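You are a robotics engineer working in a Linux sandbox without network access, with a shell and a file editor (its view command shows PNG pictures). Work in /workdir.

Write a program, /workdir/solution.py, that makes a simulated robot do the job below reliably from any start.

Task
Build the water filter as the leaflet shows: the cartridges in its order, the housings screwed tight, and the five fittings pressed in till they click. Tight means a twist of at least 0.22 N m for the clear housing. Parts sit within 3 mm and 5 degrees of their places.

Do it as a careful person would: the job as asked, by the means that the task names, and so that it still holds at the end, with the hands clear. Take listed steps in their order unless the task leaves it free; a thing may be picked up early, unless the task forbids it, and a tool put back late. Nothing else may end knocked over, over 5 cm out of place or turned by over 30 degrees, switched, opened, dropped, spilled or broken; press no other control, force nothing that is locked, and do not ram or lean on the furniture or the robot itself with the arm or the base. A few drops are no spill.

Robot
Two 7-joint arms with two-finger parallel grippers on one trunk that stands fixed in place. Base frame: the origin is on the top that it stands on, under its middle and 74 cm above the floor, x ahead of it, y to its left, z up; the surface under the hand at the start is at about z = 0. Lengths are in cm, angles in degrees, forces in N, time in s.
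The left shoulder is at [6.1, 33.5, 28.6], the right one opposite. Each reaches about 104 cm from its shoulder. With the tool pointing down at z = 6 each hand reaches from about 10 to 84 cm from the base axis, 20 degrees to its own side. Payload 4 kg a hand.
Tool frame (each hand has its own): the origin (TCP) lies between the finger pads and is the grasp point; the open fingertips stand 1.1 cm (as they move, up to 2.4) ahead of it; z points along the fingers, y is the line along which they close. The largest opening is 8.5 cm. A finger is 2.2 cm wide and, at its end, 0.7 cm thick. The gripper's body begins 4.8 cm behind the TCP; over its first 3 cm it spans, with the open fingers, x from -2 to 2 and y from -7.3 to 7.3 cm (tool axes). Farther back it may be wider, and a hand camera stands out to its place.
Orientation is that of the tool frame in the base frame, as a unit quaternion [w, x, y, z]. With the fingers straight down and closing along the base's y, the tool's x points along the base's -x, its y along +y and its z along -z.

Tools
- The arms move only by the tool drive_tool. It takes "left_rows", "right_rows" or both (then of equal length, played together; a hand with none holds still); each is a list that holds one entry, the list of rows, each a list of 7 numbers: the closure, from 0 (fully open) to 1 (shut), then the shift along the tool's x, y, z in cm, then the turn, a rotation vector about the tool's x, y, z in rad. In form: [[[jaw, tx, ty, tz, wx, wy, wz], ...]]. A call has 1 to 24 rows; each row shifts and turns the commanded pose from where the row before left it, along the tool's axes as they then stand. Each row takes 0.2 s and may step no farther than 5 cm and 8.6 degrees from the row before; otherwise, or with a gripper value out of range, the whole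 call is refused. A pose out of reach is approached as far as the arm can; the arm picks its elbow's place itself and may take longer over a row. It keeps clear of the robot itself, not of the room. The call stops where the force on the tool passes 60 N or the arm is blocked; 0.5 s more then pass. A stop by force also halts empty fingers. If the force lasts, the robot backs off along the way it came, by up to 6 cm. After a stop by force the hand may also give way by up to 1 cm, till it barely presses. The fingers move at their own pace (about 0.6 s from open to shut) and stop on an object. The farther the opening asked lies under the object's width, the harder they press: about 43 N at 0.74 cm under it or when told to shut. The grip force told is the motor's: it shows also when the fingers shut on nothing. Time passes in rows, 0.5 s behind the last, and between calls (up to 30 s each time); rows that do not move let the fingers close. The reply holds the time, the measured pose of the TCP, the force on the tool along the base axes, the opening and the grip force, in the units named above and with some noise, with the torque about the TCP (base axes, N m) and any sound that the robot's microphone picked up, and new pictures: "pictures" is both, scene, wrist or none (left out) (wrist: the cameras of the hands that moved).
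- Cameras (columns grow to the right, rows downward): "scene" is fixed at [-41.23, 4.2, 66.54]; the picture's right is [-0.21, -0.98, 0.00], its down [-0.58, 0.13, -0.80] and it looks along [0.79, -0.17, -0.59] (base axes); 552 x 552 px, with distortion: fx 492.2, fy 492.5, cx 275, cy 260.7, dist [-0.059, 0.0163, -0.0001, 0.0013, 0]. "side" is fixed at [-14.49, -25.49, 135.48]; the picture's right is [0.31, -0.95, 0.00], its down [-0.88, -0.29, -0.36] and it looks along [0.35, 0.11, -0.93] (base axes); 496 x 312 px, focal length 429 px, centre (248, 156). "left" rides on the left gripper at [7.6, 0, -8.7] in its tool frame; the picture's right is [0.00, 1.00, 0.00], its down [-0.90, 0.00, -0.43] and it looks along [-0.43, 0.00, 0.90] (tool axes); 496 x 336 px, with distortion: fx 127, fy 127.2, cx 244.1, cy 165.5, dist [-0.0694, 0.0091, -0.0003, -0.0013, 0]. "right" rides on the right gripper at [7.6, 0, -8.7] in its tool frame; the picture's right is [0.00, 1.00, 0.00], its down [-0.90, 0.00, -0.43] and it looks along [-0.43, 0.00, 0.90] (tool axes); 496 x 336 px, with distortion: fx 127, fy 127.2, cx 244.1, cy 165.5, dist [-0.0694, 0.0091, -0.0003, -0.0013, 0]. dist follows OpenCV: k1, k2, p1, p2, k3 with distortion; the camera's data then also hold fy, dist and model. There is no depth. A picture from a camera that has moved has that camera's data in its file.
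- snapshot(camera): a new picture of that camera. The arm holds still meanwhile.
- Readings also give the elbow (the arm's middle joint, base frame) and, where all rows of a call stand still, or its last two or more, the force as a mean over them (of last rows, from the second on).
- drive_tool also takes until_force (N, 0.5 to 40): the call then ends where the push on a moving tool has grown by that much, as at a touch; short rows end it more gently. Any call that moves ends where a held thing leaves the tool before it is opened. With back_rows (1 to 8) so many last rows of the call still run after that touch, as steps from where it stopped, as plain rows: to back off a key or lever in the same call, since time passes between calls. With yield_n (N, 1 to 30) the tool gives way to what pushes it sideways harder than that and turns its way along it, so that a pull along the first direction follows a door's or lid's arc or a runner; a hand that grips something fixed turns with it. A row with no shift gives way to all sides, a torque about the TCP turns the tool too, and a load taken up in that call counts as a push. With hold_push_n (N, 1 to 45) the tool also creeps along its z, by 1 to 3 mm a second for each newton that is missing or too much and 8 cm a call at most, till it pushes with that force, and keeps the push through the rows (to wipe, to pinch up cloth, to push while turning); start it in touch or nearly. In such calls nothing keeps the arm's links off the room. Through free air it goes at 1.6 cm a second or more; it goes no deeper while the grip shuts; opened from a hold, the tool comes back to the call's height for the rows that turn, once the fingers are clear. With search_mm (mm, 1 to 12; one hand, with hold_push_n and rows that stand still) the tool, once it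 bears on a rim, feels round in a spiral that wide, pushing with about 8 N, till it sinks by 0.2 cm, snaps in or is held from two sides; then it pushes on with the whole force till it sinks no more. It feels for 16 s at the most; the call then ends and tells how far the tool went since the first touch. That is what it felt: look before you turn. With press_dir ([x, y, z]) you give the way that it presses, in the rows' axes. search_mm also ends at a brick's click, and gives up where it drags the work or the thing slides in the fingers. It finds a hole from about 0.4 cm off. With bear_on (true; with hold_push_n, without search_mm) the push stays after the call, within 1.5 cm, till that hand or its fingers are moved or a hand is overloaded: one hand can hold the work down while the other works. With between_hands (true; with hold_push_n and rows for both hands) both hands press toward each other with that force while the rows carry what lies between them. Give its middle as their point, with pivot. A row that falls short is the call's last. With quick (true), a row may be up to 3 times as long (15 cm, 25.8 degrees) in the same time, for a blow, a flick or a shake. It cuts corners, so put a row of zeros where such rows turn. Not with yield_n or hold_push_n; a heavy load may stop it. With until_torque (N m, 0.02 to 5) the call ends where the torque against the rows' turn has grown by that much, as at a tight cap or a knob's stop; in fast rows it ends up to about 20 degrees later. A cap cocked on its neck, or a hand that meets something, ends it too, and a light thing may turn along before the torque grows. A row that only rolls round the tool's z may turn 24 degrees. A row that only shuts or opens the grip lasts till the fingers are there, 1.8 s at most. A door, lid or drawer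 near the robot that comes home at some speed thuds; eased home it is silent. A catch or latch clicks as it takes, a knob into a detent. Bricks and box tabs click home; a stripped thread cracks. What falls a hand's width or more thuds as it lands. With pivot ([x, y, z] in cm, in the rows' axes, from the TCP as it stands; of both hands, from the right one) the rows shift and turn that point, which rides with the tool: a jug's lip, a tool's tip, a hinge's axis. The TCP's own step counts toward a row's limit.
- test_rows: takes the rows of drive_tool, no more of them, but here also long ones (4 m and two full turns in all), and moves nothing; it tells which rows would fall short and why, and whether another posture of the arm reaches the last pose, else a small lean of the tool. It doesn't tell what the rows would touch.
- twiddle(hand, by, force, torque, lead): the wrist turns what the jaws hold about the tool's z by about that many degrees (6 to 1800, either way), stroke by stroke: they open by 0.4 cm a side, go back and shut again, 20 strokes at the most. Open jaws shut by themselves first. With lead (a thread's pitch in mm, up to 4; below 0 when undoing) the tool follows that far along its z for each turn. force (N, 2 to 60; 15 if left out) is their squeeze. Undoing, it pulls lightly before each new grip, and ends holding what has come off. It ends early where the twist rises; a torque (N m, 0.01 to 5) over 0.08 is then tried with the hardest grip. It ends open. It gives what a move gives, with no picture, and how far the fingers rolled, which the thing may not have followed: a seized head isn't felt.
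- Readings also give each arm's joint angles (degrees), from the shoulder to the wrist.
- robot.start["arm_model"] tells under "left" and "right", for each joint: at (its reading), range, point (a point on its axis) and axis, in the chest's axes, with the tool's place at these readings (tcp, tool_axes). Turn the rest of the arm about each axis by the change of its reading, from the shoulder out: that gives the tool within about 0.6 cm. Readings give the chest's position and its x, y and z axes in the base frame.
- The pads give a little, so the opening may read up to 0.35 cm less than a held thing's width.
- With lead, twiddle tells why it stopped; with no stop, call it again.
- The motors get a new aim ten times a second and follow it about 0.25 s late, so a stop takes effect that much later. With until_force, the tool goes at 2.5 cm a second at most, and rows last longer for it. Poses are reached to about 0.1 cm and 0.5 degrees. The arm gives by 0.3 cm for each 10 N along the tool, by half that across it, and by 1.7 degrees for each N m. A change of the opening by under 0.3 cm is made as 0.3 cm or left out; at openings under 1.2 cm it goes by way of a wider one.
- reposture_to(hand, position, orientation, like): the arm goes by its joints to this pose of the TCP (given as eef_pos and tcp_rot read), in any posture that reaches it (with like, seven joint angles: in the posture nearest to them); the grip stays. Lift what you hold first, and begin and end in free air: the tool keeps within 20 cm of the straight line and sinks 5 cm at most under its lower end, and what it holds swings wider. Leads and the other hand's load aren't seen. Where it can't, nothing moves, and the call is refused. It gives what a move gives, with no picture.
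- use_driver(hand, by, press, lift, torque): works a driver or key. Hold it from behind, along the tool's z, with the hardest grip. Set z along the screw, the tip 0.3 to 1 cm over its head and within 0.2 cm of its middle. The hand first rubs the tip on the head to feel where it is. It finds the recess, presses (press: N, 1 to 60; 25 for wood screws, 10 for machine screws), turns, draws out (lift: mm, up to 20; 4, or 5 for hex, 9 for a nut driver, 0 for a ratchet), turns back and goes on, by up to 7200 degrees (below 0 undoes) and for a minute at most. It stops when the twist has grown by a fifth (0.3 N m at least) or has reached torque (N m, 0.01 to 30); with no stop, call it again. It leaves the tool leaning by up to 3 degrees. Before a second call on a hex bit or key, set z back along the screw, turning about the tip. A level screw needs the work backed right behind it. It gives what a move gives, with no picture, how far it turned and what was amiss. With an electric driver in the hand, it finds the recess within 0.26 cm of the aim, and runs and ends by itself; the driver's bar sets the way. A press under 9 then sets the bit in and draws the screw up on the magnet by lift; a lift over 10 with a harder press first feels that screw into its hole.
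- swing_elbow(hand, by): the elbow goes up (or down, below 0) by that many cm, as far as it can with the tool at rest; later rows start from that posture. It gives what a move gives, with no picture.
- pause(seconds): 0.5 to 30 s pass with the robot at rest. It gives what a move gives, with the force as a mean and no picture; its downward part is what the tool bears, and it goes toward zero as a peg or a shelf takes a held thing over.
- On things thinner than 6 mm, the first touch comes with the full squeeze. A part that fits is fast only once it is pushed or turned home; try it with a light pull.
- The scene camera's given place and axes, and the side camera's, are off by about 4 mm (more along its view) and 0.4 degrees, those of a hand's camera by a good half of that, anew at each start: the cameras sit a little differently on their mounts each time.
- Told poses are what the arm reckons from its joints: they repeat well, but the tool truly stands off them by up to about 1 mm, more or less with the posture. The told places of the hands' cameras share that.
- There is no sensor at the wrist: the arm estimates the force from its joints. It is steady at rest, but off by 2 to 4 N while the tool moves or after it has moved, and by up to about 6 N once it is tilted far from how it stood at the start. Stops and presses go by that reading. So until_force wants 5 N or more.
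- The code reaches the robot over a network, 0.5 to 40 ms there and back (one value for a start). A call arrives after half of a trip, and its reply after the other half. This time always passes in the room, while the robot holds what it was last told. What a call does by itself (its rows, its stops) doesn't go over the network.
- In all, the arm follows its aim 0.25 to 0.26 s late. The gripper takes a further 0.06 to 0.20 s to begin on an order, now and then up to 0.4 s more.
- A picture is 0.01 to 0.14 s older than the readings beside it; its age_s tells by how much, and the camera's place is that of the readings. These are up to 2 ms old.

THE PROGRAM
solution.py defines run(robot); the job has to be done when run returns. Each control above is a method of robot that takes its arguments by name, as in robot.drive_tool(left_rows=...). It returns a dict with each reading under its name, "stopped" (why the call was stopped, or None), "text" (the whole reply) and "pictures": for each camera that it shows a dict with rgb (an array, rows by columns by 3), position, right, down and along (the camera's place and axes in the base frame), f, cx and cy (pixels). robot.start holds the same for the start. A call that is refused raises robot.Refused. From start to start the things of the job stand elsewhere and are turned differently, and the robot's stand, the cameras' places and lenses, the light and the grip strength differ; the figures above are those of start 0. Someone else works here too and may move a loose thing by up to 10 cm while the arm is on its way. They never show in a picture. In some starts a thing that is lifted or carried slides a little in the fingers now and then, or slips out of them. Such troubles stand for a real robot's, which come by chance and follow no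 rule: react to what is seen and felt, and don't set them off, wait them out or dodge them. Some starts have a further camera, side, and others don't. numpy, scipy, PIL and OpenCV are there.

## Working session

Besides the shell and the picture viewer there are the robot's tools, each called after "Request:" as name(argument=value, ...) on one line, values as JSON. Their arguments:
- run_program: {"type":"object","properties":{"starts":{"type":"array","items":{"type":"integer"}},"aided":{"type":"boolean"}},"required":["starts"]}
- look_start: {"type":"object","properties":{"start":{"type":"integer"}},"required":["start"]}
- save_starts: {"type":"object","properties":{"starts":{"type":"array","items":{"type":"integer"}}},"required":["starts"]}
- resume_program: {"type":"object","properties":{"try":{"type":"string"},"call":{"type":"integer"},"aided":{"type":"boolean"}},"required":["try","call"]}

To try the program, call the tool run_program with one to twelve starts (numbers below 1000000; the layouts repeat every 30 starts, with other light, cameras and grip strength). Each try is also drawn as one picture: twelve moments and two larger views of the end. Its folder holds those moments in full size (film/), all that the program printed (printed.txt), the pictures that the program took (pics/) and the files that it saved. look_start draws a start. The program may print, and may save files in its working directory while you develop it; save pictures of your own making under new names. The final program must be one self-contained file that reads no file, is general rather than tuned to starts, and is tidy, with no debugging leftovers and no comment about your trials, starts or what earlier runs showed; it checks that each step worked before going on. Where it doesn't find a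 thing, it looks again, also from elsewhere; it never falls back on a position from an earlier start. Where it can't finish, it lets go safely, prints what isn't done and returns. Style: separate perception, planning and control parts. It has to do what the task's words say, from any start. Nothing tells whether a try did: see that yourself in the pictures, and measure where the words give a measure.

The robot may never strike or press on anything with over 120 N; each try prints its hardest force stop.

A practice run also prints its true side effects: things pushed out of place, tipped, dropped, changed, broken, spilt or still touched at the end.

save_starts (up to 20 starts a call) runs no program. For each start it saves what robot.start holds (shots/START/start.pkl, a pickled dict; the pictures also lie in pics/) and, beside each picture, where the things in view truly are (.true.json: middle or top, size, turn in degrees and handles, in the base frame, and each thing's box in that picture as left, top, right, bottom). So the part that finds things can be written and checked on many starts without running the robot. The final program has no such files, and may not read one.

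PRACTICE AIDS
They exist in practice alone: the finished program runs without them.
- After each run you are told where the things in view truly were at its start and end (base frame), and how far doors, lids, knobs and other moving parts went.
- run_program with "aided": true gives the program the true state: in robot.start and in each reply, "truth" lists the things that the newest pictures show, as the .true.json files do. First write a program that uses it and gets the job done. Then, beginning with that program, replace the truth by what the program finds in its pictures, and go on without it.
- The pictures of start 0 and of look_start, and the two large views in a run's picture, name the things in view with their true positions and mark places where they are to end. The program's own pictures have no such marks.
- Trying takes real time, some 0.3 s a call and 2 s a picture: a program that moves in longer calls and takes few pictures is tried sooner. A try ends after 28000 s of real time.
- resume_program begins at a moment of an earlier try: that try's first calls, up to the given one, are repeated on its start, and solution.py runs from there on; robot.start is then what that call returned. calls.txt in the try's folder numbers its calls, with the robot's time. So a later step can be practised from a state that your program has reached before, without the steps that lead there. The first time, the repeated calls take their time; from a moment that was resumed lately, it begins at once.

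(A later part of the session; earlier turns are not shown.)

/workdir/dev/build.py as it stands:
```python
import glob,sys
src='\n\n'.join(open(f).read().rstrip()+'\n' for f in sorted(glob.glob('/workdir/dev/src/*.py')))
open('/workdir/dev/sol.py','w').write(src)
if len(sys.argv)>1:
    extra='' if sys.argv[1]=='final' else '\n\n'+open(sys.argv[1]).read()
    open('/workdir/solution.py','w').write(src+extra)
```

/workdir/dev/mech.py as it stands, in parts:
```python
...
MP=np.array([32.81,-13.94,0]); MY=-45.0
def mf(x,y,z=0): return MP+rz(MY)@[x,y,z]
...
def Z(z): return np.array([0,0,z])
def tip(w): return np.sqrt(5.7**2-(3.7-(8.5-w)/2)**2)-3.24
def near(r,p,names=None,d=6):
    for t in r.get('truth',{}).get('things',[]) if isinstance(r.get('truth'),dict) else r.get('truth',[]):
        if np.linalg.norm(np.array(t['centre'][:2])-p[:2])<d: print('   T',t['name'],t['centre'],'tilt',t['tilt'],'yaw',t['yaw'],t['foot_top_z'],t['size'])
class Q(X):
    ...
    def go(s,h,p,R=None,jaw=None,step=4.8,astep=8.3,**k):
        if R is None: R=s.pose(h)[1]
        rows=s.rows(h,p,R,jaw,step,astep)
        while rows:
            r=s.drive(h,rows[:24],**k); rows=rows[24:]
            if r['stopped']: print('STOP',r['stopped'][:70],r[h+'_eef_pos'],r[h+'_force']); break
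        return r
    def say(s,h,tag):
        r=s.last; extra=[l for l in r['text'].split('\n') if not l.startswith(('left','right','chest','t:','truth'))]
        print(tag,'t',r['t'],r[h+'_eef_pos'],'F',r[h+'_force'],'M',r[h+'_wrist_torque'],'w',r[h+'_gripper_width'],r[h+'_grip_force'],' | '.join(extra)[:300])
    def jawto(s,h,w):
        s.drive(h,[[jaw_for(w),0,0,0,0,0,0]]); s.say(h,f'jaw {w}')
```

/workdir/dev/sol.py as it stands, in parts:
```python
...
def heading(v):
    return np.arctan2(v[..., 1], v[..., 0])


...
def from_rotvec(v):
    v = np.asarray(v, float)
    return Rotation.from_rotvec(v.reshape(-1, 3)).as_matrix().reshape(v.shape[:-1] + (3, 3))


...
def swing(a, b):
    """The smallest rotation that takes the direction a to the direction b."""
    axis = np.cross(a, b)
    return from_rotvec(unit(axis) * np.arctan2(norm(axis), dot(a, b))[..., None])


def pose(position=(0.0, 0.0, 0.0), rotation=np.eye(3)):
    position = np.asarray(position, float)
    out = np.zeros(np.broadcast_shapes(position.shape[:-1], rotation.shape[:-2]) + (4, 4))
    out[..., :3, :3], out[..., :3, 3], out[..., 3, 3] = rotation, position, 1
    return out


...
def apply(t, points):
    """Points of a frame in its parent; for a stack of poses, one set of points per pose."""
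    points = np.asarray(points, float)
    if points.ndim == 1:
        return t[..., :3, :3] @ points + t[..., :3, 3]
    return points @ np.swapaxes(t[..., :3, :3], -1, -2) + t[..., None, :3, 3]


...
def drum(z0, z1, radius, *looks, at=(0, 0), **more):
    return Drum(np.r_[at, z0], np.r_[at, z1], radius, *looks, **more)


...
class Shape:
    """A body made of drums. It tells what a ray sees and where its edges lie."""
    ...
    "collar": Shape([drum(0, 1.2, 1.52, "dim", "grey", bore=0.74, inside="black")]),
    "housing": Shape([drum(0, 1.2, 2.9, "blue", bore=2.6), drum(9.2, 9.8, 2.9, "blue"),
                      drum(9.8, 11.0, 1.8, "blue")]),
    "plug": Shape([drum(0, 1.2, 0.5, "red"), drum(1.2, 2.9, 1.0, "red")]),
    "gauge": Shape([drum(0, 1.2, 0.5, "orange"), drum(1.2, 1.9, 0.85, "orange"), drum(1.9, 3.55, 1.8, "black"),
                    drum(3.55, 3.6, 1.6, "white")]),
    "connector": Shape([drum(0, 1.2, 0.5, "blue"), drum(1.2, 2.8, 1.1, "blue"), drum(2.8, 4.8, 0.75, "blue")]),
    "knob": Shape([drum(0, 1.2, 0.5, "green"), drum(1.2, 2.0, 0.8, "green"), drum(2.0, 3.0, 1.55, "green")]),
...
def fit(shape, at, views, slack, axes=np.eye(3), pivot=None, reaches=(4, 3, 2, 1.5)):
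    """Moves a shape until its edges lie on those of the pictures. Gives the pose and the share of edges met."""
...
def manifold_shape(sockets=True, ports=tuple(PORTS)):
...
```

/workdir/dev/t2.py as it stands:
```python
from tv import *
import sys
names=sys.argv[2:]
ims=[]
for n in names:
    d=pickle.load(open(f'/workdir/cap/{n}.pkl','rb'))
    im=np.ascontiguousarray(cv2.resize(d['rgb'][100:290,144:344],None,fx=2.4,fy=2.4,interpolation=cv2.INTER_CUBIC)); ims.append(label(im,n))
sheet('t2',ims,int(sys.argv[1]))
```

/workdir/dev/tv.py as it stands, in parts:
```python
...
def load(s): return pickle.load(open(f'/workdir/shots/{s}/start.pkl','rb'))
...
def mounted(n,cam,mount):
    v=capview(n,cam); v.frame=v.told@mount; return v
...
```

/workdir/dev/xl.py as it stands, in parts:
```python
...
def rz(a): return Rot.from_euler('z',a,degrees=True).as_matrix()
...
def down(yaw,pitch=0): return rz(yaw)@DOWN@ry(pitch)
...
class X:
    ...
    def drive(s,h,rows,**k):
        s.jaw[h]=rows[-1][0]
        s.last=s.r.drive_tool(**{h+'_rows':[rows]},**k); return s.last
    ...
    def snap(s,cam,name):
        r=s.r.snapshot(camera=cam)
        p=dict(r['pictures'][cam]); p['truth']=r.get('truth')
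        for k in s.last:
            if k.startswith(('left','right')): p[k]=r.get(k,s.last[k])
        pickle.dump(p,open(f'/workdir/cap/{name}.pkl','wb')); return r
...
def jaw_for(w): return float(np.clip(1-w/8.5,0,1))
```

View /workdir/v/t2.png

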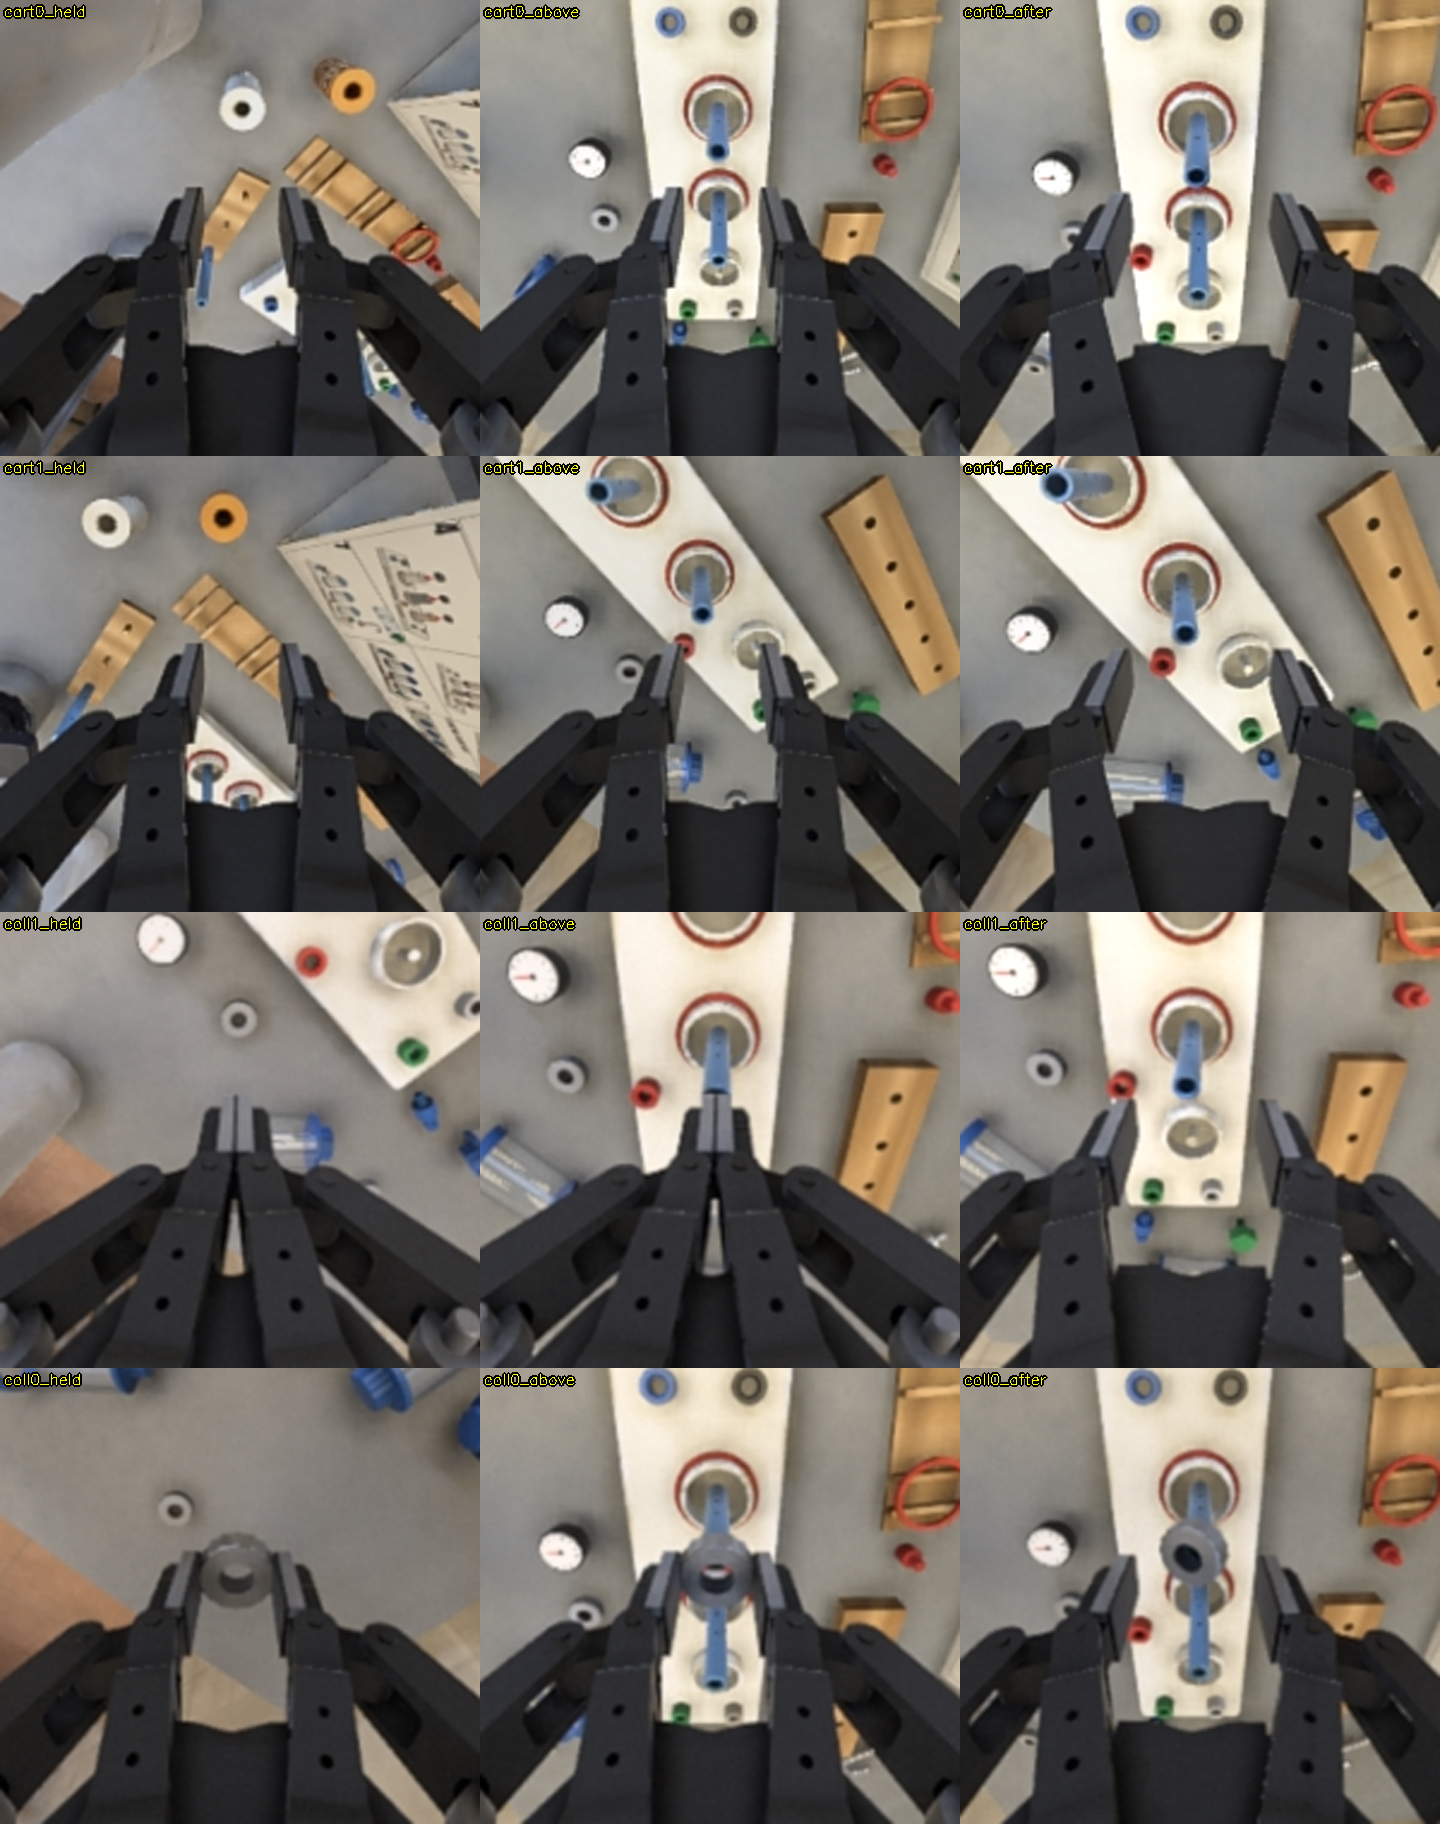

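```bash
cd /workdir
python3 - <<'E'
p='dev/src/b_models.py'; s=open(p).read()
s=s.replace('''Shape([drum(0, 1.2, 2.9, "blue", bore=2.6), drum(9.2, 9.8, 2.9, "blue"),
                      drum(9.8, 11.0, 1.8, "blue")])''','''Shape([drum(0, 1.2, 2.83, "blue", bore=2.72), drum(9.0, 9.4, 2.83, "blue"),
                      drum(9.4, 11.0, 1.7, "blue")])''')
s=s.replace('''drum(0, 1.2, 0.5, "red"), drum(1.2, 2.9, 1.0, "red")''','''drum(0, 1.2, 0.48, "red"), drum(1.2, 2.6, 0.92, "red")''')
s=s.replace('''drum(0, 1.2, 0.5, "blue"), drum(1.2, 2.8, 1.1, "blue"), drum(2.8, 4.8, 0.75, "blue")''','''drum(0, 1.2, 0.48, "blue"), drum(1.2, 2.8, 1.08, "blue"), drum(2.8, 4.75, 0.7, "blue")''')
open(p,'w').write(s)
E
cd dev; python3 build.py; cat >> mech.py <<'E'
import sol
from tv import capview,mounted
MOUNT={'right':pickle.load(open('/workdir/dev/mount0r.pkl','rb')),'left':sol.pose([0.04,0.01,-0.48],sol.from_rotvec(np.radians([-0.22,-0.18,-0.17])))}
def look(x,h,name):
    r=x.snap(h,name); return mounted(name,h,MOUNT[h]),r
def refit(x,h,name,at=None):
    v,r=look(x,h,name)
    at=sol.pose(MP,rz(MY)) if at is None else at
    at,s=sol.fit(sol.manifold_shape(),at,[v],[1,1,0,0,0,.03]); print('manifold',np.round(at[:3,3],2),round(np.degrees(sol.heading(at[:3,0])),2),round(s,2)); return at,r
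E
cd ..; tail -3 runs/015_start0/calls.txt; grep -n "" runs/015_start0/calls.txt | sed -n 84,100p; cat > solution.py <<'E'
import sys
sys.path.insert(0,'/workdir/dev')
from mech import *
def run(robot):
    x=Q(robot); h='right'
    def up(z): x.go(h,np.r_[x.pose(h)[0][:2],z])
    x.go('left',np.r_[x.pose('left')[0][:2],24]); x.go('left',[30,20,34],down(0))
    p=np.array([53.66,-27.26,0])
    up(25); x.go(h,p+Z(16),down(-45),jaw_for(5)); x.go(h,p+Z(1.5+tip(3.1))); x.jawto(h,0); up(12)
    x.go(h,mf(15.8,-3.8,12),down(MY)); at,r=refit(x,h,'knob_above'); s=sol.apply(at,[15.8,-3.8,0])
    x.go(h,s+Z(4.6+1.5+tip(3.1))); x.go(h,s+Z(2.9+1.5+tip(3.1)),until_force=6,step=0.3); x.say(h,'touch'); x.snap(h,'knob_touch')
    for i in range(7):
        x.drive(h,[[1,0,0,0.3,0,0,0],[1,0,0,0,0,0,0]]); x.say(h,'push')
        if x.last[h+'_force'][2]>42: break
    x.drive(h,[[1,0,0,-0.8,0,0,0]]); x.jawto(h,5); up(12); at,r=refit(x,h,'knob_after',at)
    c=np.array([55.1,-37,2.9]); a=rz(-141)@[1,0,0]; g=c+a*2.0
    R=down(39,-45); print(R[:,2],R[:,0])
    R=down(-141,45); print(R[:,2],R[:,0])
    up(20); x.go(h,g-R[:,2]*14,R,0); x.go(h,g); x.jawto(h,0); up(18); r=x.snap(h,'hous_held'); near(r,c)
    turn=sol.swing(a,np.array([0,0,1.])); spin=rz(-40)
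    t=np.array([48,-38,0])
    x.go(h,t+Z(16),spin@turn@R); r=x.snap(h,'hous_turned'); near(r,t); x.say(h,'turned'); print(x.last[h+'_joint angles'])
E
```

```text
147 228.6 s drive_tool
148 228.6 s snapshot
149 229.5 s drive_tool
84:84 106.8 s drive_tool
85:85 107.9 s drive_tool
86:86 109.1 s drive_tool
87:87 110.2 s drive_tool
88:88 111.7 s drive_tool
89:89 112.8 s drive_tool
90:90 114.1 s drive_tool
91:91 121.0 s drive_tool
92:92 122.2 s drive_tool
93:93 123.3 s drive_tool
94:94 127.7 s drive_tool
95:95 128.4 s drive_tool
96:96 129.5 s drive_tool
97:97 130.2 s drive_tool
98:98 130.2 s snapshot
99:99 132.5 s drive_tool
100:100 133.2 s drive_tool
```

```bash
cd /workdir; python3 - <<'E'
s=open('solution.py').read()
s=s.replace("spin=rz(-40)","spin=rz(90)")
s+='''    x.go(h,t+Z(8.2)); x.go(h,t+Z(7.0),until_force=6,step=0.3); x.say(h,'stood'); x.jawto(h,8.5); p,R=x.pose(h); x.go(h,p-R[:,2]*9); up(24)
    x.go(h,t+Z(22),down(-30),jaw_for(6)); v,r=look(x,h,'hous_up'); near(r,t)
    hp,s=sol.fit(sol.SHAPES['housing'],sol.pose(t),[v],[1,1,0,0,0,0],reaches=(6,4,3,2)); t=hp[:3,3]; print('housing',t,s)
    x.go(h,t+Z(9.55+tip(3.4))); x.jawto(h,0); up(24); r=x.snap(h,'hous_top'); near(r,t)
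    s=sol.apply(at,[0,0,0]); x.go(h,s+Z(25),down(-30)); x.go(h,s+Z(5.0+9.55+tip(3.4)),step=2); r=x.snap(h,'hous_above'); near(r,s)
    x.go(h,s+Z(3+9.55+tip(3.4)),until_force=6,step=0.3); x.say(h,'touch'); r=x.snap(h,'hous_touch'); near(r,s)
'''
open('solution.py','w').write(s)
E
```

```text
(no output)
```

Request:
resume_program(try="015_start0", call=93, aided=true)

```text
start 0: the program ran to its end; ended at 178 s after 47 calls; force stops 0; side effects: none; picture: runs/016_start0/film.png
truly, at the start (base frame, cm): red seal middle [23.8, 14.5, 1.9], turned -37.0 degrees; core tube middle [10.1, 3.0, 5.6], turned -28.0 degrees; white cartridge middle [14.6, 24.6, 3.6], turned 178.0 degrees; grey collar middle [26.6, -25.9, 0.6], turned -165.0 degrees; red seal middle [31.0, 9.1, 1.9], turned -37.0 degrees; core tube middle [12.5, 7.6, 5.6], turned -28.0 degrees; black cartridge middle [3.8, -12.0, 3.6], turned -74.0 degrees; grey collar middle [36.0, -50.5, 0.6], turned 177.0 degrees; red seal middle [38.2, 3.8, 1.9], turned -37.0 degrees; core tube middle [15.0, 12.2, 5.6], turned -28.0 degrees; orange cartridge middle [24.1, 26.3, 3.6], turned 155.0 degrees; grey collar middle [41.9, -46.9, 0.6], turned 145.0 degrees; clear housing middle [55.1, -37.0, 2.9], turned -141.0 degrees; clear housing middle [30.1, -37.5, 2.9], turned -3.0 degrees; clear housing middle [65.2, -41.7, 2.9], turned -169.0 degrees; pressure gauge middle [21.1, -19.4, 1.8], turned -1.0 degrees
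truly, at the end (base frame, cm): red seal middle [26.3, -7.7, 3.1], turned -135.0 degrees; core tube middle [10.1, 3.0, 5.6], turned -28.0 degrees; white cartridge middle [14.6, 24.6, 3.6], turned 178.0 degrees; grey collar middle [26.6, -25.9, 0.6], turned -165.0 degrees; red seal middle [32.5, -13.9, 3.1], turned -46.0 degrees; core tube middle [26.3, -7.7, 7.2], turned -45.0 degrees; black cartridge middle [3.8, -12.0, 3.6], turned -74.0 degrees; grey collar middle [36.0, -50.5, 0.6], turned 177.0 degrees; red seal middle [38.4, 3.9, 1.9], turned -38.0 degrees; core tube middle [32.5, -13.9, 7.2], turned -47.0 degrees; orange cartridge middle [24.1, 26.3, 3.6], turned 155.0 degrees; grey collar middle [41.9, -46.9, 0.6], turned 145.0 degrees; clear housing middle [52.0, -41.6, 2.9], turned 49.0 degrees; clear housing middle [30.1, -37.5, 2.9], turned -3.0 degrees; clear housing middle [65.2, -41.7, 2.9], turned -169.0 degrees; pressure gauge middle [21.1, -19.4, 1.8], turned -1.0 degrees
was asked; the commanded pose now lies on the row's line, as far along as the tool got
push t 141.4 [41.08, -27.7, 6.96] F [1.0, -1.4, 8.5] M [0.06, 0.29, 0.06] w 2.99 42.3 
push t 142.3 [41.08, -27.7, 6.95] F [-0.2, -0.6, 16.2] M [0.09, 0.35, 0.07] w 2.99 43.4 
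push t 143.2 [41.08, -27.7, 6.94] F [-1.7, -1.1, 23.9] M [0.09, 0.39, 0.06] w 2.99 42.7 
push t 144.2 [41.08, -27.69, 6.93] F [-3.2, -1.6, 31.8] M [0.09, 0.4, 0.06] w 2.99 42.8 
push t 145.1 [41.02, -27.68, 6.82] F [-5.0, -1.6, 36.8] M [0.1, 0.33, -0.07] w 2.99 42.6 heard: snap
push t 146.0 [41.02, -27.68, 6.79] F [-6.8, -1.8, 41.7] M [0.08, 0.37, -0.06] w 2.99 43.0 
push t 146.9 [41.07, -27.71, 6.51] F [-6.5, -2.8, 43.0] M [0.04, 0.4, -0.02] w 2.96 43.0 
jaw 5 t 149.1 [41.03, -27.74, 6.51] F [2.5, -1.4, 0.5] M [-0.01, 0.25, -0.13] w 5.0 0.1 
manifold [ 32.53 -13.86  -0.  ] -45.06 0.61
[ 0.55  0.44 -0.71] [-0.55 -0.44 -0.71]
[ 0.55  0.44 -0.71] [0.55 0.44 0.71]
jaw 0 t 157.0 [53.56, -38.16, 2.9] F [2.3, -1.2, 1.5] M [-0.37, 0.2, 0.39] w 5.68 42.6 
   T clear housing [55.2, -37.0, 18.0] tilt 90 yaw -105.0 [15.1, 21.0] [5.8, 5.8, 11.0]
   T clear housing [48.0, -38.0, 14.0] tilt 1 yaw 129.0 [8.4, 19.5] [5.8, 5.8, 11.0]
turned t 162.0 [48.0, -37.96, 15.95] F [1.0, -0.7, -1.6] M [-0.31, 0.17, -0.13] w 5.68 42.5 
[6.5, 27.2, -21.2, 130.3, 83.7, 53.0, 32.6]
STOP stopped in row 2 (right hand): the force on the tool changed by as muc [48.16, -38.19, 8.98] [1.2, -1.0, 0.8]
stood t 163.9 [48.16, -38.19, 8.98] F [1.2, -1.0, 0.8] M [-0.03, 0.29, -0.1] w 5.68 42.0 stopped in row 2 (right hand): the force on the tool changed by as much as was asked; the commanded pose now lies on the row's line, as far along as the tool got
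jaw 8.5 t 165.1 [48.04, -38.15, 9.04] F [1.5, -1.6, 0.7] M [0.13, 0.21, -0.08] w 8.53 0.0 
   T clear housing [52.0, -41.6, 2.9] tilt 90 yaw 49.0 [-0.5, 6.3] [5.8, 5.8, 11.0]
housing [ 48.18 -38.56   0.  ] 0.1863411553757968
jaw 0 t 171.6 [48.16, -38.55, 11.89] F [1.0, -2.5, 0.4] M [0.24, -0.03, -0.03] w 0.0 24.8 
   T clear housing [52.0, -41.6, 2.9] tilt 90 yaw 49.0 [-0.5, 6.3] [5.8, 5.8, 11.0]
   T red seal [32.5, -13.9, 3.1] tilt 0 yaw -46.0 [2.8, 3.3] [6.0, 6.0, 0.5]
   T core tube [32.5, -13.9, 7.2] tilt 0 yaw -47.0 [2.8, 11.6] [1.4, 1.3, 8.8]
touch t 178.2 [32.51, -13.91, 14.91] F [1.0, -1.8, 0.7] M [0.06, -0.11, -0.22] w 0.0 25.2 
   T red seal [32.5, -13.9, 3.1] tilt 0 yaw -46.0 [2.8, 3.3] [6.0, 6.0, 0.5]
   T core tube [32.5, -13.9, 7.2] tilt 0 yaw -47.0 [2.8, 11.6] [1.4, 1.3, 8.8]
```

```bash
cd /workdir; cut -c1-330 runs/016_start0/printed.txt | head -32; cd dev; python3 t2.py 3 knob_{above,touch,after} hous_{held,turned,up,top,above,touch}
```

```text
jaw 0 t 134.0 [53.69, -27.18, 3.83] F [1.8, -1.5, 1.2] M [0.15, 0.28, 0.05] w 2.99 43.4 
manifold [ 32.55 -13.86  -0.  ] -45.0 0.74
STOP stopped in row 6 (right hand): the force on the tool changed by as muc [41.07, -27.7, 6.97] [2.4, -1.1, 1.3]
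touch t 140.5 [41.07, -27.7, 6.97] F [2.4, -1.1, 1.3] M [0.13, 0.25, 0.07] w 2.99 43.0 stopped in row 6 (right hand): the force on the tool changed by as much as was asked; the commanded pose now lies on the row's line, as far along as the tool got
push t 141.4 [41.08, -27.7, 6.96] F [1.0, -1.4, 8.5] M [0.06, 0.29, 0.06] w 2.99 42.3 
push t 142.3 [41.08, -27.7, 6.95] F [-0.2, -0.6, 16.2] M [0.09, 0.35, 0.07] w 2.99 43.4 
push t 143.2 [41.08, -27.7, 6.94] F [-1.7, -1.1, 23.9] M [0.09, 0.39, 0.06] w 2.99 42.7 
push t 144.2 [41.08, -27.69, 6.93] F [-3.2, -1.6, 31.8] M [0.09, 0.4, 0.06] w 2.99 42.8 
push t 145.1 [41.02, -27.68, 6.82] F [-5.0, -1.6, 36.8] M [0.1, 0.33, -0.07] w 2.99 42.6 heard: snap
push t 146.0 [41.02, -27.68, 6.79] F [-6.8, -1.8, 41.7] M [0.08, 0.37, -0.06] w 2.99 43.0 
push t 146.9 [41.07, -27.71, 6.51] F [-6.5, -2.8, 43.0] M [0.04, 0.4, -0.02] w 2.96 43.0 
jaw 5 t 149.1 [41.03, -27.74, 6.51] F [2.5, -1.4, 0.5] M [-0.01, 0.25, -0.13] w 5.0 0.1 
manifold [ 32.53 -13.86  -0.  ] -45.06 0.61
[ 0.55  0.44 -0.71] [-0.55 -0.44 -0.71]
[ 0.55  0.44 -0.71] [0.55 0.44 0.71]
jaw 0 t 157.0 [53.56, -38.16, 2.9] F [2.3, -1.2, 1.5] M [-0.37, 0.2, 0.39] w 5.68 42.6 
   T clear housing [55.2, -37.0, 18.0] tilt 90 yaw -105.0 [15.1, 21.0] [5.8, 5.8, 11.0]
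   T clear housing [48.0, -38.0, 14.0] tilt 1 yaw 129.0 [8.4, 19.5] [5.8, 5.8, 11.0]
turned t 162.0 [48.0, -37.96, 15.95] F [1.0, -0.7, -1.6] M [-0.31, 0.17, -0.13] w 5.68 42.5 
[6.5, 27.2, -21.2, 130.3, 83.7, 53.0, 32.6]
STOP stopped in row 2 (right hand): the force on the tool changed by as muc [48.16, -38.19, 8.98] [1.2, -1.0, 0.8]
stood t 163.9 [48.16, -38.19, 8.98] F [1.2, -1.0, 0.8] M [-0.03, 0.29, -0.1] w 5.68 42.0 stopped in row 2 (right hand): the force on the tool changed by as much as was asked; the commanded pose now lies on the row's line, as far along as the tool got
jaw 8.5 t 165.1 [48.04, -38.15, 9.04] F [1.5, -1.6, 0.7] M [0.13, 0.21, -0.08] w 8.53 0.0 
   T clear housing [52.0, -41.6, 2.9] tilt 90 yaw 49.0 [-0.5, 6.3] [5.8, 5.8, 11.0]
housing [ 48.18 -38.56   0.  ] 0.1863411553757968
jaw 0 t 171.6 [48.16, -38.55, 11.89] F [1.0, -2.5, 0.4] M [0.24, -0.03, -0.03] w 0.0 24.8 
   T clear housing [52.0, -41.6, 2.9] tilt 90 yaw 49.0 [-0.5, 6.3] [5.8, 5.8, 11.0]
   T red seal [32.5, -13.9, 3.1] tilt 0 yaw -46.0 [2.8, 3.3] [6.0, 6.0, 0.5]
   T core tube [32.5, -13.9, 7.2] tilt 0 yaw -47.0 [2.8, 11.6] [1.4, 1.3, 8.8]
touch t 178.2 [32.51, -13.91, 14.91] F [1.0, -1.8, 0.7] M [0.06, -0.11, -0.22] w 0.0 25.2 
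   T red seal [32.5, -13.9, 3.1] tilt 0 yaw -46.0 [2.8, 3.3] [6.0, 6.0, 0.5]
   T core tube [32.5, -13.9, 7.2] tilt 0 yaw -47.0 [2.8, 11.6] [1.4, 1.3, 8.8]
```

View /workdir/v/t2.png

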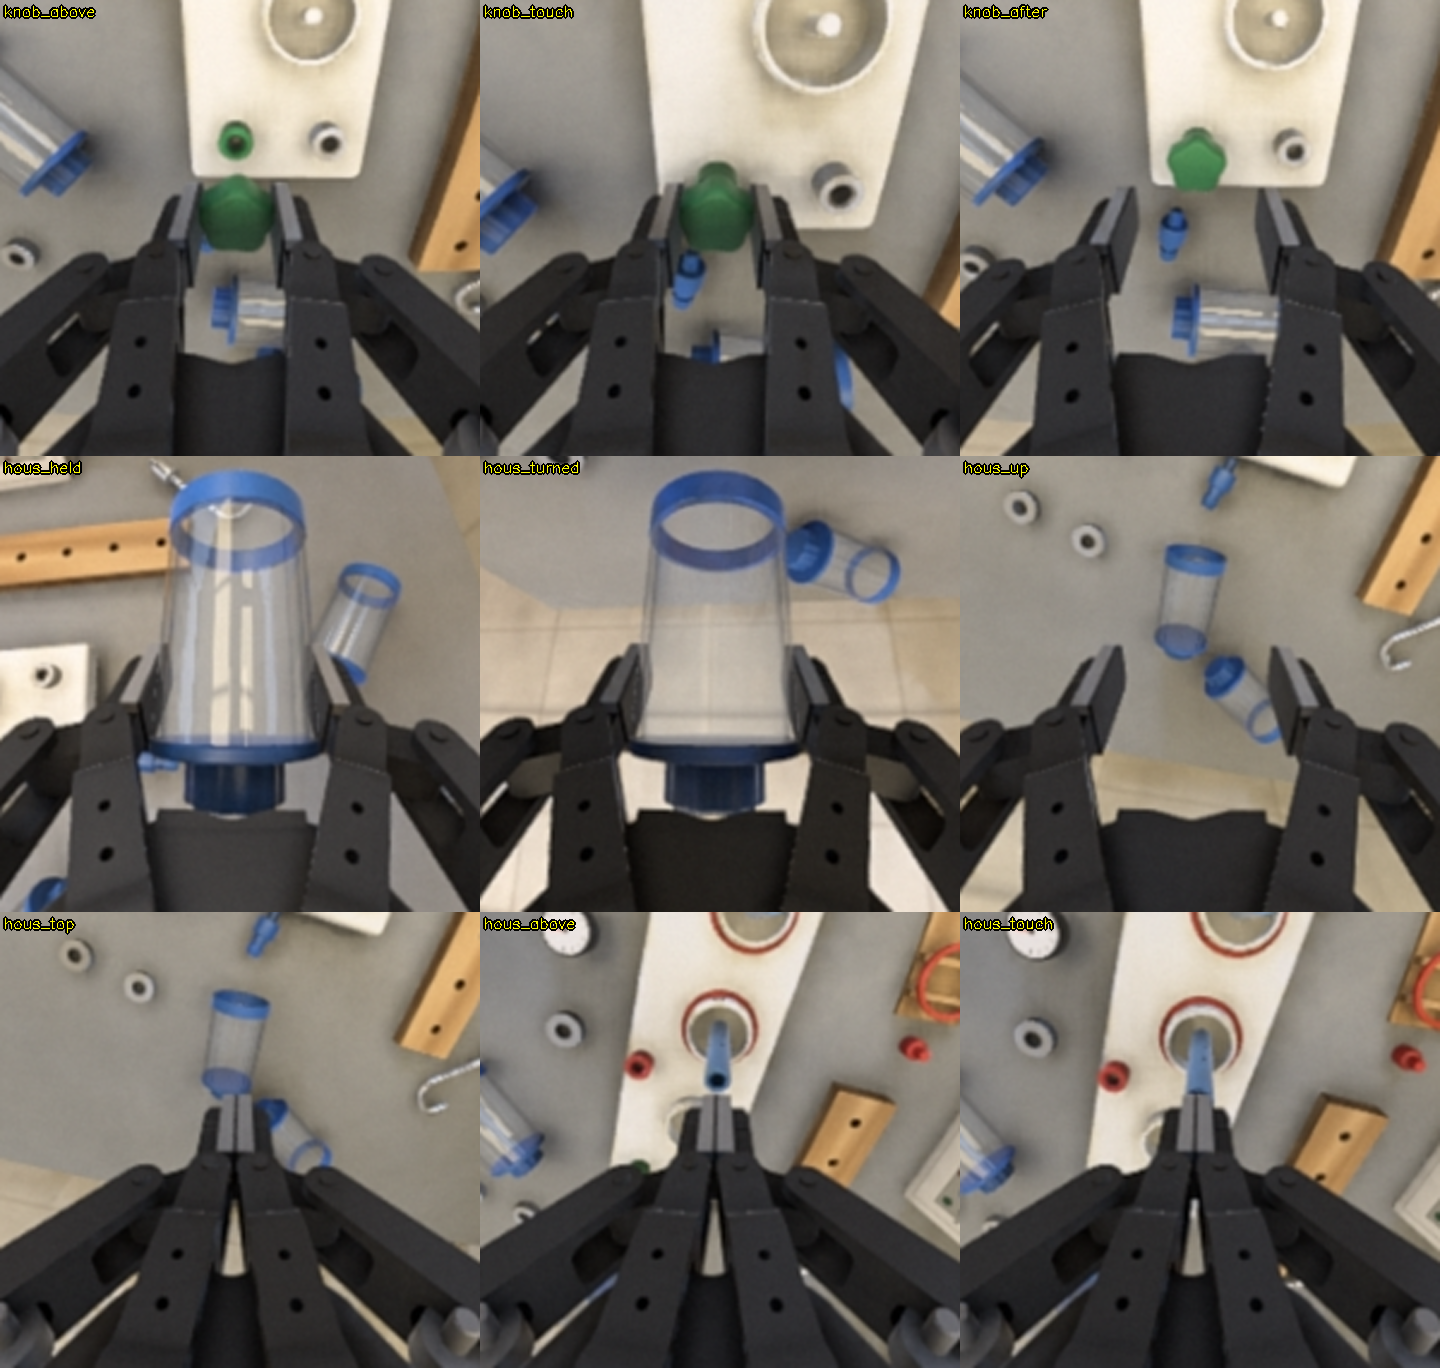

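```bash
cd /workdir
sed -n 112,124p runs/016_start0/calls.txt; cat > solution.py <<'E'
import sys
sys.path.insert(0,'/workdir/dev')
from mech import *
def run(robot):
    x=Q(robot); h='right'; x.jaw[h]=1.
    def up(z): x.go(h,np.r_[x.pose(h)[0][:2],z])
    t=np.array([54,-38,0]); x.go(h,t+Z(16))
    x.go(h,t+Z(8.2)); x.go(h,t+Z(7.0),until_force=6,step=0.3); x.say(h,'stood'); x.jawto(h,8.5); p,R=x.pose(h); x.go(h,p-R[:,2]*9); up(24)
    x.go(h,t+Z(22),down(-30),jaw_for(6)); v,r=look(x,h,'hous_up'); near(r,t)
    hp,s=sol.fit(sol.SHAPES['housing'],sol.pose(t),[v],[1,1,0,0,0,0],reaches=(6,4,3,2)); t=hp[:3,3]; print('housing',t,s)
    x.go(h,t+Z(9.55+tip(3.4))); x.jawto(h,0); up(24); r=x.snap(h,'hous_top'); near(r,t)
    s=np.array([32.53,-13.86,0]); x.go(h,s+Z(25),down(-30)); x.go(h,s+Z(5.0+9.55+tip(3.4)),step=2); r=x.snap(h,'hous_above'); near(r,s,d=1)
    x.go(h,s+Z(3+9.55+tip(3.4)),until_force=6,step=0.3); x.say(h,'touch'); r=x.snap(h,'hous_touch'); near(r,s,d=1)
    for k in range(4):
        x.drive(h,[[1,0,0,0,0,0,0.26]]*4,hold_push_n=8,until_torque=0.3); x.say(h,'turn'); print(x.last[h+'_joint angles'])
        if x.last['stopped']: break
    r=x.snap(h,'hous_turn'); near(r,s,d=1); near(r,np.array([26.3,-7.7]),d=1)
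E
```

```text
112 146.9 s drive_tool
113 147.6 s drive_tool
114 149.1 s drive_tool
115 150.1 s drive_tool
116 150.1 s snapshot
117 151.0 s drive_tool
118 154.1 s drive_tool
119 155.4 s drive_tool
120 157.0 s drive_tool
121 158.5 s drive_tool
122 158.5 s snapshot
123 162.0 s drive_tool
124 162.0 s snapshot
```

Request:
resume_program(try="016_start0", call=123, aided=true)

```text
start 0: the program ran to its end; ended at 194 s after 22 calls; force stops 0; side effects: filter dome0 is still touched; picture: runs/017_start0/film.png
truly, at the start (base frame, cm): red seal middle [23.8, 14.5, 1.9], turned -37.0 degrees; core tube middle [10.1, 3.0, 5.6], turned -28.0 degrees; white cartridge middle [14.6, 24.6, 3.6], turned 178.0 degrees; grey collar middle [26.6, -25.9, 0.6], turned -165.0 degrees; red seal middle [31.0, 9.1, 1.9], turned -37.0 degrees; core tube middle [12.5, 7.6, 5.6], turned -28.0 degrees; black cartridge middle [3.8, -12.0, 3.6], turned -74.0 degrees; grey collar middle [36.0, -50.5, 0.6], turned 177.0 degrees; red seal middle [38.2, 3.8, 1.9], turned -37.0 degrees; core tube middle [15.0, 12.2, 5.6], turned -28.0 degrees; orange cartridge middle [24.1, 26.3, 3.6], turned 155.0 degrees; grey collar middle [41.9, -46.9, 0.6], turned 145.0 degrees; clear housing middle [55.1, -37.0, 2.9], turned -141.0 degrees; clear housing middle [30.1, -37.5, 2.9], turned -3.0 degrees; clear housing middle [65.2, -41.7, 2.9], turned -169.0 degrees; pressure gauge middle [21.1, -19.4, 1.8], turned -1.0 degrees
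truly, at the end (base frame, cm): red seal middle [26.3, -7.7, 3.1], turned -135.0 degrees; core tube middle [10.1, 3.0, 5.6], turned -28.0 degrees; white cartridge middle [14.6, 24.6, 3.6], turned 178.0 degrees; grey collar middle [26.6, -25.9, 0.6], turned -165.0 degrees; red seal middle [32.5, -13.9, 3.1], turned -46.0 degrees; core tube middle [26.4, -7.7, 7.2], turned -45.0 degrees; black cartridge middle [3.8, -12.0, 3.6], turned -74.0 degrees; grey collar middle [36.0, -50.5, 0.6], turned 177.0 degrees; red seal middle [38.4, 3.9, 1.9], turned -38.0 degrees; core tube middle [32.5, -13.9, 7.2], turned -47.0 degrees; orange cartridge middle [24.1, 26.3, 3.6], turned 155.0 degrees; grey collar middle [41.9, -46.9, 0.6], turned 145.0 degrees; clear housing middle [32.5, -13.9, 9.4], turned -109.0 degrees; clear housing middle [30.1, -37.5, 2.9], turned -3.0 degrees; clear housing middle [65.2, -41.7, 2.9], turned -169.0 degrees; pressure gauge middle [21.1, -19.4, 1.8], turned -1.0 degrees
 tool changed by as muc [53.97, -37.98, 7.5] [-0.3, -0.8, 0.9]
stood t 166.3 [53.97, -37.98, 7.5] F [-0.3, -0.8, 0.9] M [-0.08, 0.03, 0.0] w 5.68 42.6 stopped in row 5 (right hand): the force on the tool changed by as much as was asked; the commanded pose now lies on the row's line, as far along as the tool got
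jaw 8.5 t 167.4 [53.97, -38.09, 7.53] F [0.2, -1.2, 0.4] M [-0.25, 0.08, 0.02] w 8.53 0.1 
   T clear housing [54.0, -38.0, 5.5] tilt 0 yaw 129.0 [0.0, 11.0] [5.8, 5.8, 11.0]
housing [ 53.88 -37.9    0.  ] 0.5870456699993346
jaw 0 t 176.2 [53.91, -37.98, 11.96] F [1.3, -0.9, 0.6] M [0.02, 0.08, -0.19] w 3.33 43.2 
   T clear housing [53.9, -38.0, 17.4] tilt 1 yaw 129.0 [11.9, 22.9] [5.8, 5.8, 11.0]
   T red seal [32.5, -13.9, 3.1] tilt 0 yaw -46.0 [2.8, 3.3] [6.0, 6.0, 0.5]
   T core tube [32.5, -13.9, 7.2] tilt 0 yaw -47.0 [2.8, 11.6] [1.4, 1.3, 8.8]
   T clear housing [32.6, -13.9, 10.4] tilt 1 yaw 129.0 [4.9, 16.0] [5.8, 5.8, 11.0]
STOP stopped in row 5 (right hand): the force on the tool changed by as muc [32.48, -13.87, 16.01] [0.6, -0.5, 1.1]
touch t 183.9 [32.48, -13.87, 16.01] F [0.6, -0.5, 1.1] M [0.15, -0.02, 0.14] w 3.33 42.8 stopped in row 5 (right hand): the force on the tool changed by as much as was asked; the commanded pose now lies on the row's line, as far along as the tool got
   T red seal [32.5, -13.9, 3.1] tilt 0 yaw -46.0 [2.8, 3.3] [6.0, 6.0, 0.5]
   T core tube [32.5, -13.9, 7.2] tilt 0 yaw -47.0 [2.8, 11.6] [1.4, 1.3, 8.8]
   T clear housing [32.5, -13.9, 9.6] tilt 0 yaw 129.0 [4.1, 15.1] [5.8, 5.8, 11.0]
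turn t 185.9 [32.53, -13.83, 15.97] F [0.3, -0.8, 5.7] M [-0.06, 0.26, 0.03] w 3.33 42.9 
[0.8, 20.7, -44.6, 119.4, 19.9, 47.5, 33.3]
turn t 188.0 [32.56, -13.85, 15.92] F [0.2, -0.7, 6.7] M [0.0, 0.25, -0.12] w 3.33 42.8 
[12.3, 17.4, -28.7, 119.8, 11.5, 45.6, -17.1]
turn t 190.1 [32.55, -13.88, 15.85] F [-0.7, -1.5, 5.5] M [-0.01, 0.08, -0.06] w 3.33 43.2 
[23.8, 15.6, -14.4, 120.4, 5.6, 44.6, -70.1]
turn t 193.7 [32.52, -13.9, 15.8] F [-0.4, -2.2, 7.7] M [0.15, 0.04, -0.01] w 3.33 43.4 
[34.7, 14.9, -1.1, 120.8, 0.5, 44.4, -124.3]
   T red seal [32.5, -13.9, 3.1] tilt 0 yaw -46.0 [2.8, 3.3] [6.0, 6.0, 0.5]
   T core tube [32.5, -13.9, 7.2] tilt 0 yaw -47.0 [2.8, 11.6] [1.4, 1.3, 8.8]
   T clear housing [32.5, -13.9, 9.4] tilt 0 yaw -109.0 [3.9, 14.9] [5.8, 5.8, 11.0]
   T red seal [26.3, -7.7, 3.1] tilt 0 yaw -135.0 [2.8, 3.3] [6.0, 6.0, 0.5]
   T core tube [26.4, -7.7, 7.2] tilt 0 yaw -45.0 [2.8, 11.6] [1.4, 1.3, 8.8]
```

```bash
cd /workdir; tail -3 runs/017_start0/calls.txt; cat > solution.py <<'E'
import sys
sys.path.insert(0,'/workdir/dev')
from mech import *
def run(robot):
    x=Q(robot); h='right'; x.jaw[h]=1.
    s=np.array([32.53,-13.86,0])
    for k in range(3):
        x.last=robot.twiddle(hand=h,by=1200,force=30,torque=0.3,lead=3.0); x.say(h,'twiddle'); print(x.last[h+'_joint angles'],x.last['stopped']); print(x.last['text'][-700:] if k==0 else '')
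        r=x.snap(h,'hous_turn'); near(r,s,d=1); near(r,np.array([26.3,-7.7]),d=1)
        if x.last['stopped']: break
    x.jawto(h,0)
    for k in range(8):
        x.drive(h,[[1,0,0,0,0,0,0.02],[1,0,0,0,0,0,0]]+[[1,0,0,0,0,0,0]]*2); x.say(h,'twist'); print(x.last[h+'_tcp_rot'])
    r=x.snap(h,'hous_turn'); near(r,s,d=1); near(r,np.array([26.3,-7.7]),d=1)
E
```

```text
143 190.1 s drive_tool
144 193.7 s drive_tool
145 193.7 s snapshot
```

Request:
resume_program(try="017_start0", call=144, aided=true)

```text
start 0: the program ran to its end; ended at 279 s after 12 calls; force stops 0; side effects: filter dome0 is still touched; picture: runs/018_start0/film.png
truly, at the start (base frame, cm): red seal middle [23.8, 14.5, 1.9], turned -37.0 degrees; core tube middle [10.1, 3.0, 5.6], turned -28.0 degrees; white cartridge middle [14.6, 24.6, 3.6], turned 178.0 degrees; grey collar middle [26.6, -25.9, 0.6], turned -165.0 degrees; red seal middle [31.0, 9.1, 1.9], turned -37.0 degrees; core tube middle [12.5, 7.6, 5.6], turned -28.0 degrees; black cartridge middle [3.8, -12.0, 3.6], turned -74.0 degrees; grey collar middle [36.0, -50.5, 0.6], turned 177.0 degrees; red seal middle [38.2, 3.8, 1.9], turned -37.0 degrees; core tube middle [15.0, 12.2, 5.6], turned -28.0 degrees; orange cartridge middle [24.1, 26.3, 3.6], turned 155.0 degrees; grey collar middle [41.9, -46.9, 0.6], turned 145.0 degrees; clear housing middle [55.1, -37.0, 2.9], turned -141.0 degrees; clear housing middle [30.1, -37.5, 2.9], turned -3.0 degrees; clear housing middle [65.2, -41.7, 2.9], turned -169.0 degrees; pressure gauge middle [21.1, -19.4, 1.8], turned -1.0 degrees
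truly, at the end (base frame, cm): red seal middle [26.4, -7.6, 3.1], turned -135.0 degrees; core tube middle [10.1, 3.0, 5.6], turned -28.0 degrees; white cartridge middle [14.6, 24.6, 3.6], turned 178.0 degrees; grey collar middle [26.6, -25.9, 0.6], turned -165.0 degrees; red seal middle [32.6, -13.8, 3.1], turned -47.0 degrees; core tube middle [26.4, -7.6, 7.2], turned -46.0 degrees; black cartridge middle [3.8, -12.0, 3.6], turned -74.0 degrees; grey collar middle [36.0, -50.5, 0.6], turned 177.0 degrees; red seal middle [38.4, 3.9, 1.9], turned -38.0 degrees; core tube middle [32.5, -13.9, 7.2], turned -48.0 degrees; orange cartridge middle [24.1, 26.3, 3.6], turned 155.0 degrees; grey collar middle [41.9, -46.9, 0.6], turned 145.0 degrees; clear housing middle [32.5, -13.9, 8.8], turned -53.0 degrees; clear housing middle [30.1, -37.5, 2.9], turned -3.0 degrees; clear housing middle [65.2, -41.7, 2.9], turned -169.0 degrees; pressure gauge middle [21.1, -19.4, 1.8], turned -1.0 degrees
0.01, -0.29, 0.01]
left_gripper_width: 8.53
left_grip_force: 0.0
left_joint angles: [1.1, -5.1, -24.2, 104.7, -2.0, 79.8, 154.9]
left_elbow: [2.0, 33.7, 70.51]
right_eef_pos: [32.55, -13.84, 15.28]
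right_tcp_rot: [0.0, 0.927, -0.374, 0.001]
right_force: [1.7, 1.0, 0.2]
right_mean force: [1.56, 1.02, 0.24]
right_wrist_torque: [-0.22, 0.29, -0.01]
right_gripper_width: 4.9
right_grip_force: 0.0
right_joint angles: [72.9, 19.0, 47.2, 122.5, -19.3, 46.0, -57.7]
right_elbow: [10.91, -19.71, 68.22]
chest position: [0.0, 0.0, 28.59]
chest axes: [[1.0, 0.0, 0.0], [0.0, 1.0, 0.0], [0.0, 0.0, 1.0]]
fingers rolled: 663.0
strokes: 7
stopped: the twist at the wrist rose to the torque asked for
   T red seal [32.5, -13.8, 3.1] tilt 0 yaw -46.0 [2.8, 3.3] [6.0, 6.0, 0.5]
   T core tube [32.5, -13.8, 7.2] tilt 0 yaw -47.0 [2.8, 11.6] [1.4, 1.3, 8.8]
   T clear housing [32.5, -13.9, 8.8] tilt 0 yaw -55.0 [3.3, 14.3] [5.8, 5.8, 11.0]
   T red seal [26.3, -7.7, 3.1] tilt 0 yaw -135.0 [2.8, 3.3] [6.0, 6.0, 0.5]
   T core tube [26.3, -7.6, 7.2] tilt 0 yaw -45.0 [2.8, 11.6] [1.4, 1.3, 8.8]
jaw 0 t 268.2 [32.55, -13.84, 15.29] F [1.5, 0.9, 0.2] M [-0.22, 0.21, -0.05] w 3.26 42.5 
twist t 269.5 [32.55, -13.84, 15.29] F [1.9, 0.8, 0.2] M [-0.3, 0.19, 0.23] w 3.26 42.7 
[0.0, 0.925, -0.38, 0.001]
twist t 270.8 [32.55, -13.84, 15.29] F [2.0, 0.3, 0.3] M [-0.18, 0.13, 0.21] w 3.26 42.6 
[0.0, 0.922, -0.388, 0.001]
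twist t 272.1 [32.55, -13.84, 15.31] F [1.7, -0.2, 0.5] M [-0.03, 0.29, 0.04] w 3.33 42.8 
[0.0, 0.916, -0.4, 0.0]
twist t 273.4 [32.55, -13.84, 15.31] F [2.0, -0.5, 0.3] M [-0.07, 0.22, 0.04] w 3.33 42.5 
[0.0, 0.913, -0.408, 0.0]
twist t 274.8 [32.55, -13.84, 15.3] F [2.0, -1.0, -0.2] M [0.0, 0.25, 0.23] w 3.33 42.2 
[0.0, 0.908, -0.419, 0.0]
twist t 276.1 [32.55, -13.84, 15.3] F [2.1, -1.3, 0.0] M [0.06, 0.27, 0.09] w 3.33 42.9 
[0.0, 0.904, -0.426, 0.0]
twist t 277.4 [32.55, -13.84, 15.3] F [2.0, -1.6, -0.1] M [0.07, 0.24, 0.03] w 3.33 43.0 
[0.0, 0.9, -0.437, 0.0]
twist t 278.7 [32.55, -13.85, 15.29] F [1.7, -1.8, -0.2] M [0.09, 0.13, -0.13] w 3.33 42.9 
[0.001, 0.896, -0.445, 0.0]
   T red seal [32.6, -13.8, 3.1] tilt 0 yaw -47.0 [2.8, 3.3] [6.0, 6.0, 0.5]
   T core tube [32.5, -13.9, 7.2] tilt 0 yaw -48.0 [2.8, 11.6] [1.4, 1.3, 8.8]
   T clear housing [32.5, -13.9, 8.8] tilt 0 yaw -53.0 [3.3, 14.3] [5.8, 5.8, 11.0]
   T red seal [26.4, -7.6, 3.1] tilt 0 yaw -135.0 [2.8, 3.3] [6.0, 6.0, 0.5]
   T core tube [26.4, -7.6, 7.2] tilt 0 yaw -46.0 [2.8, 11.6] [1.4, 1.3, 8.8]
```

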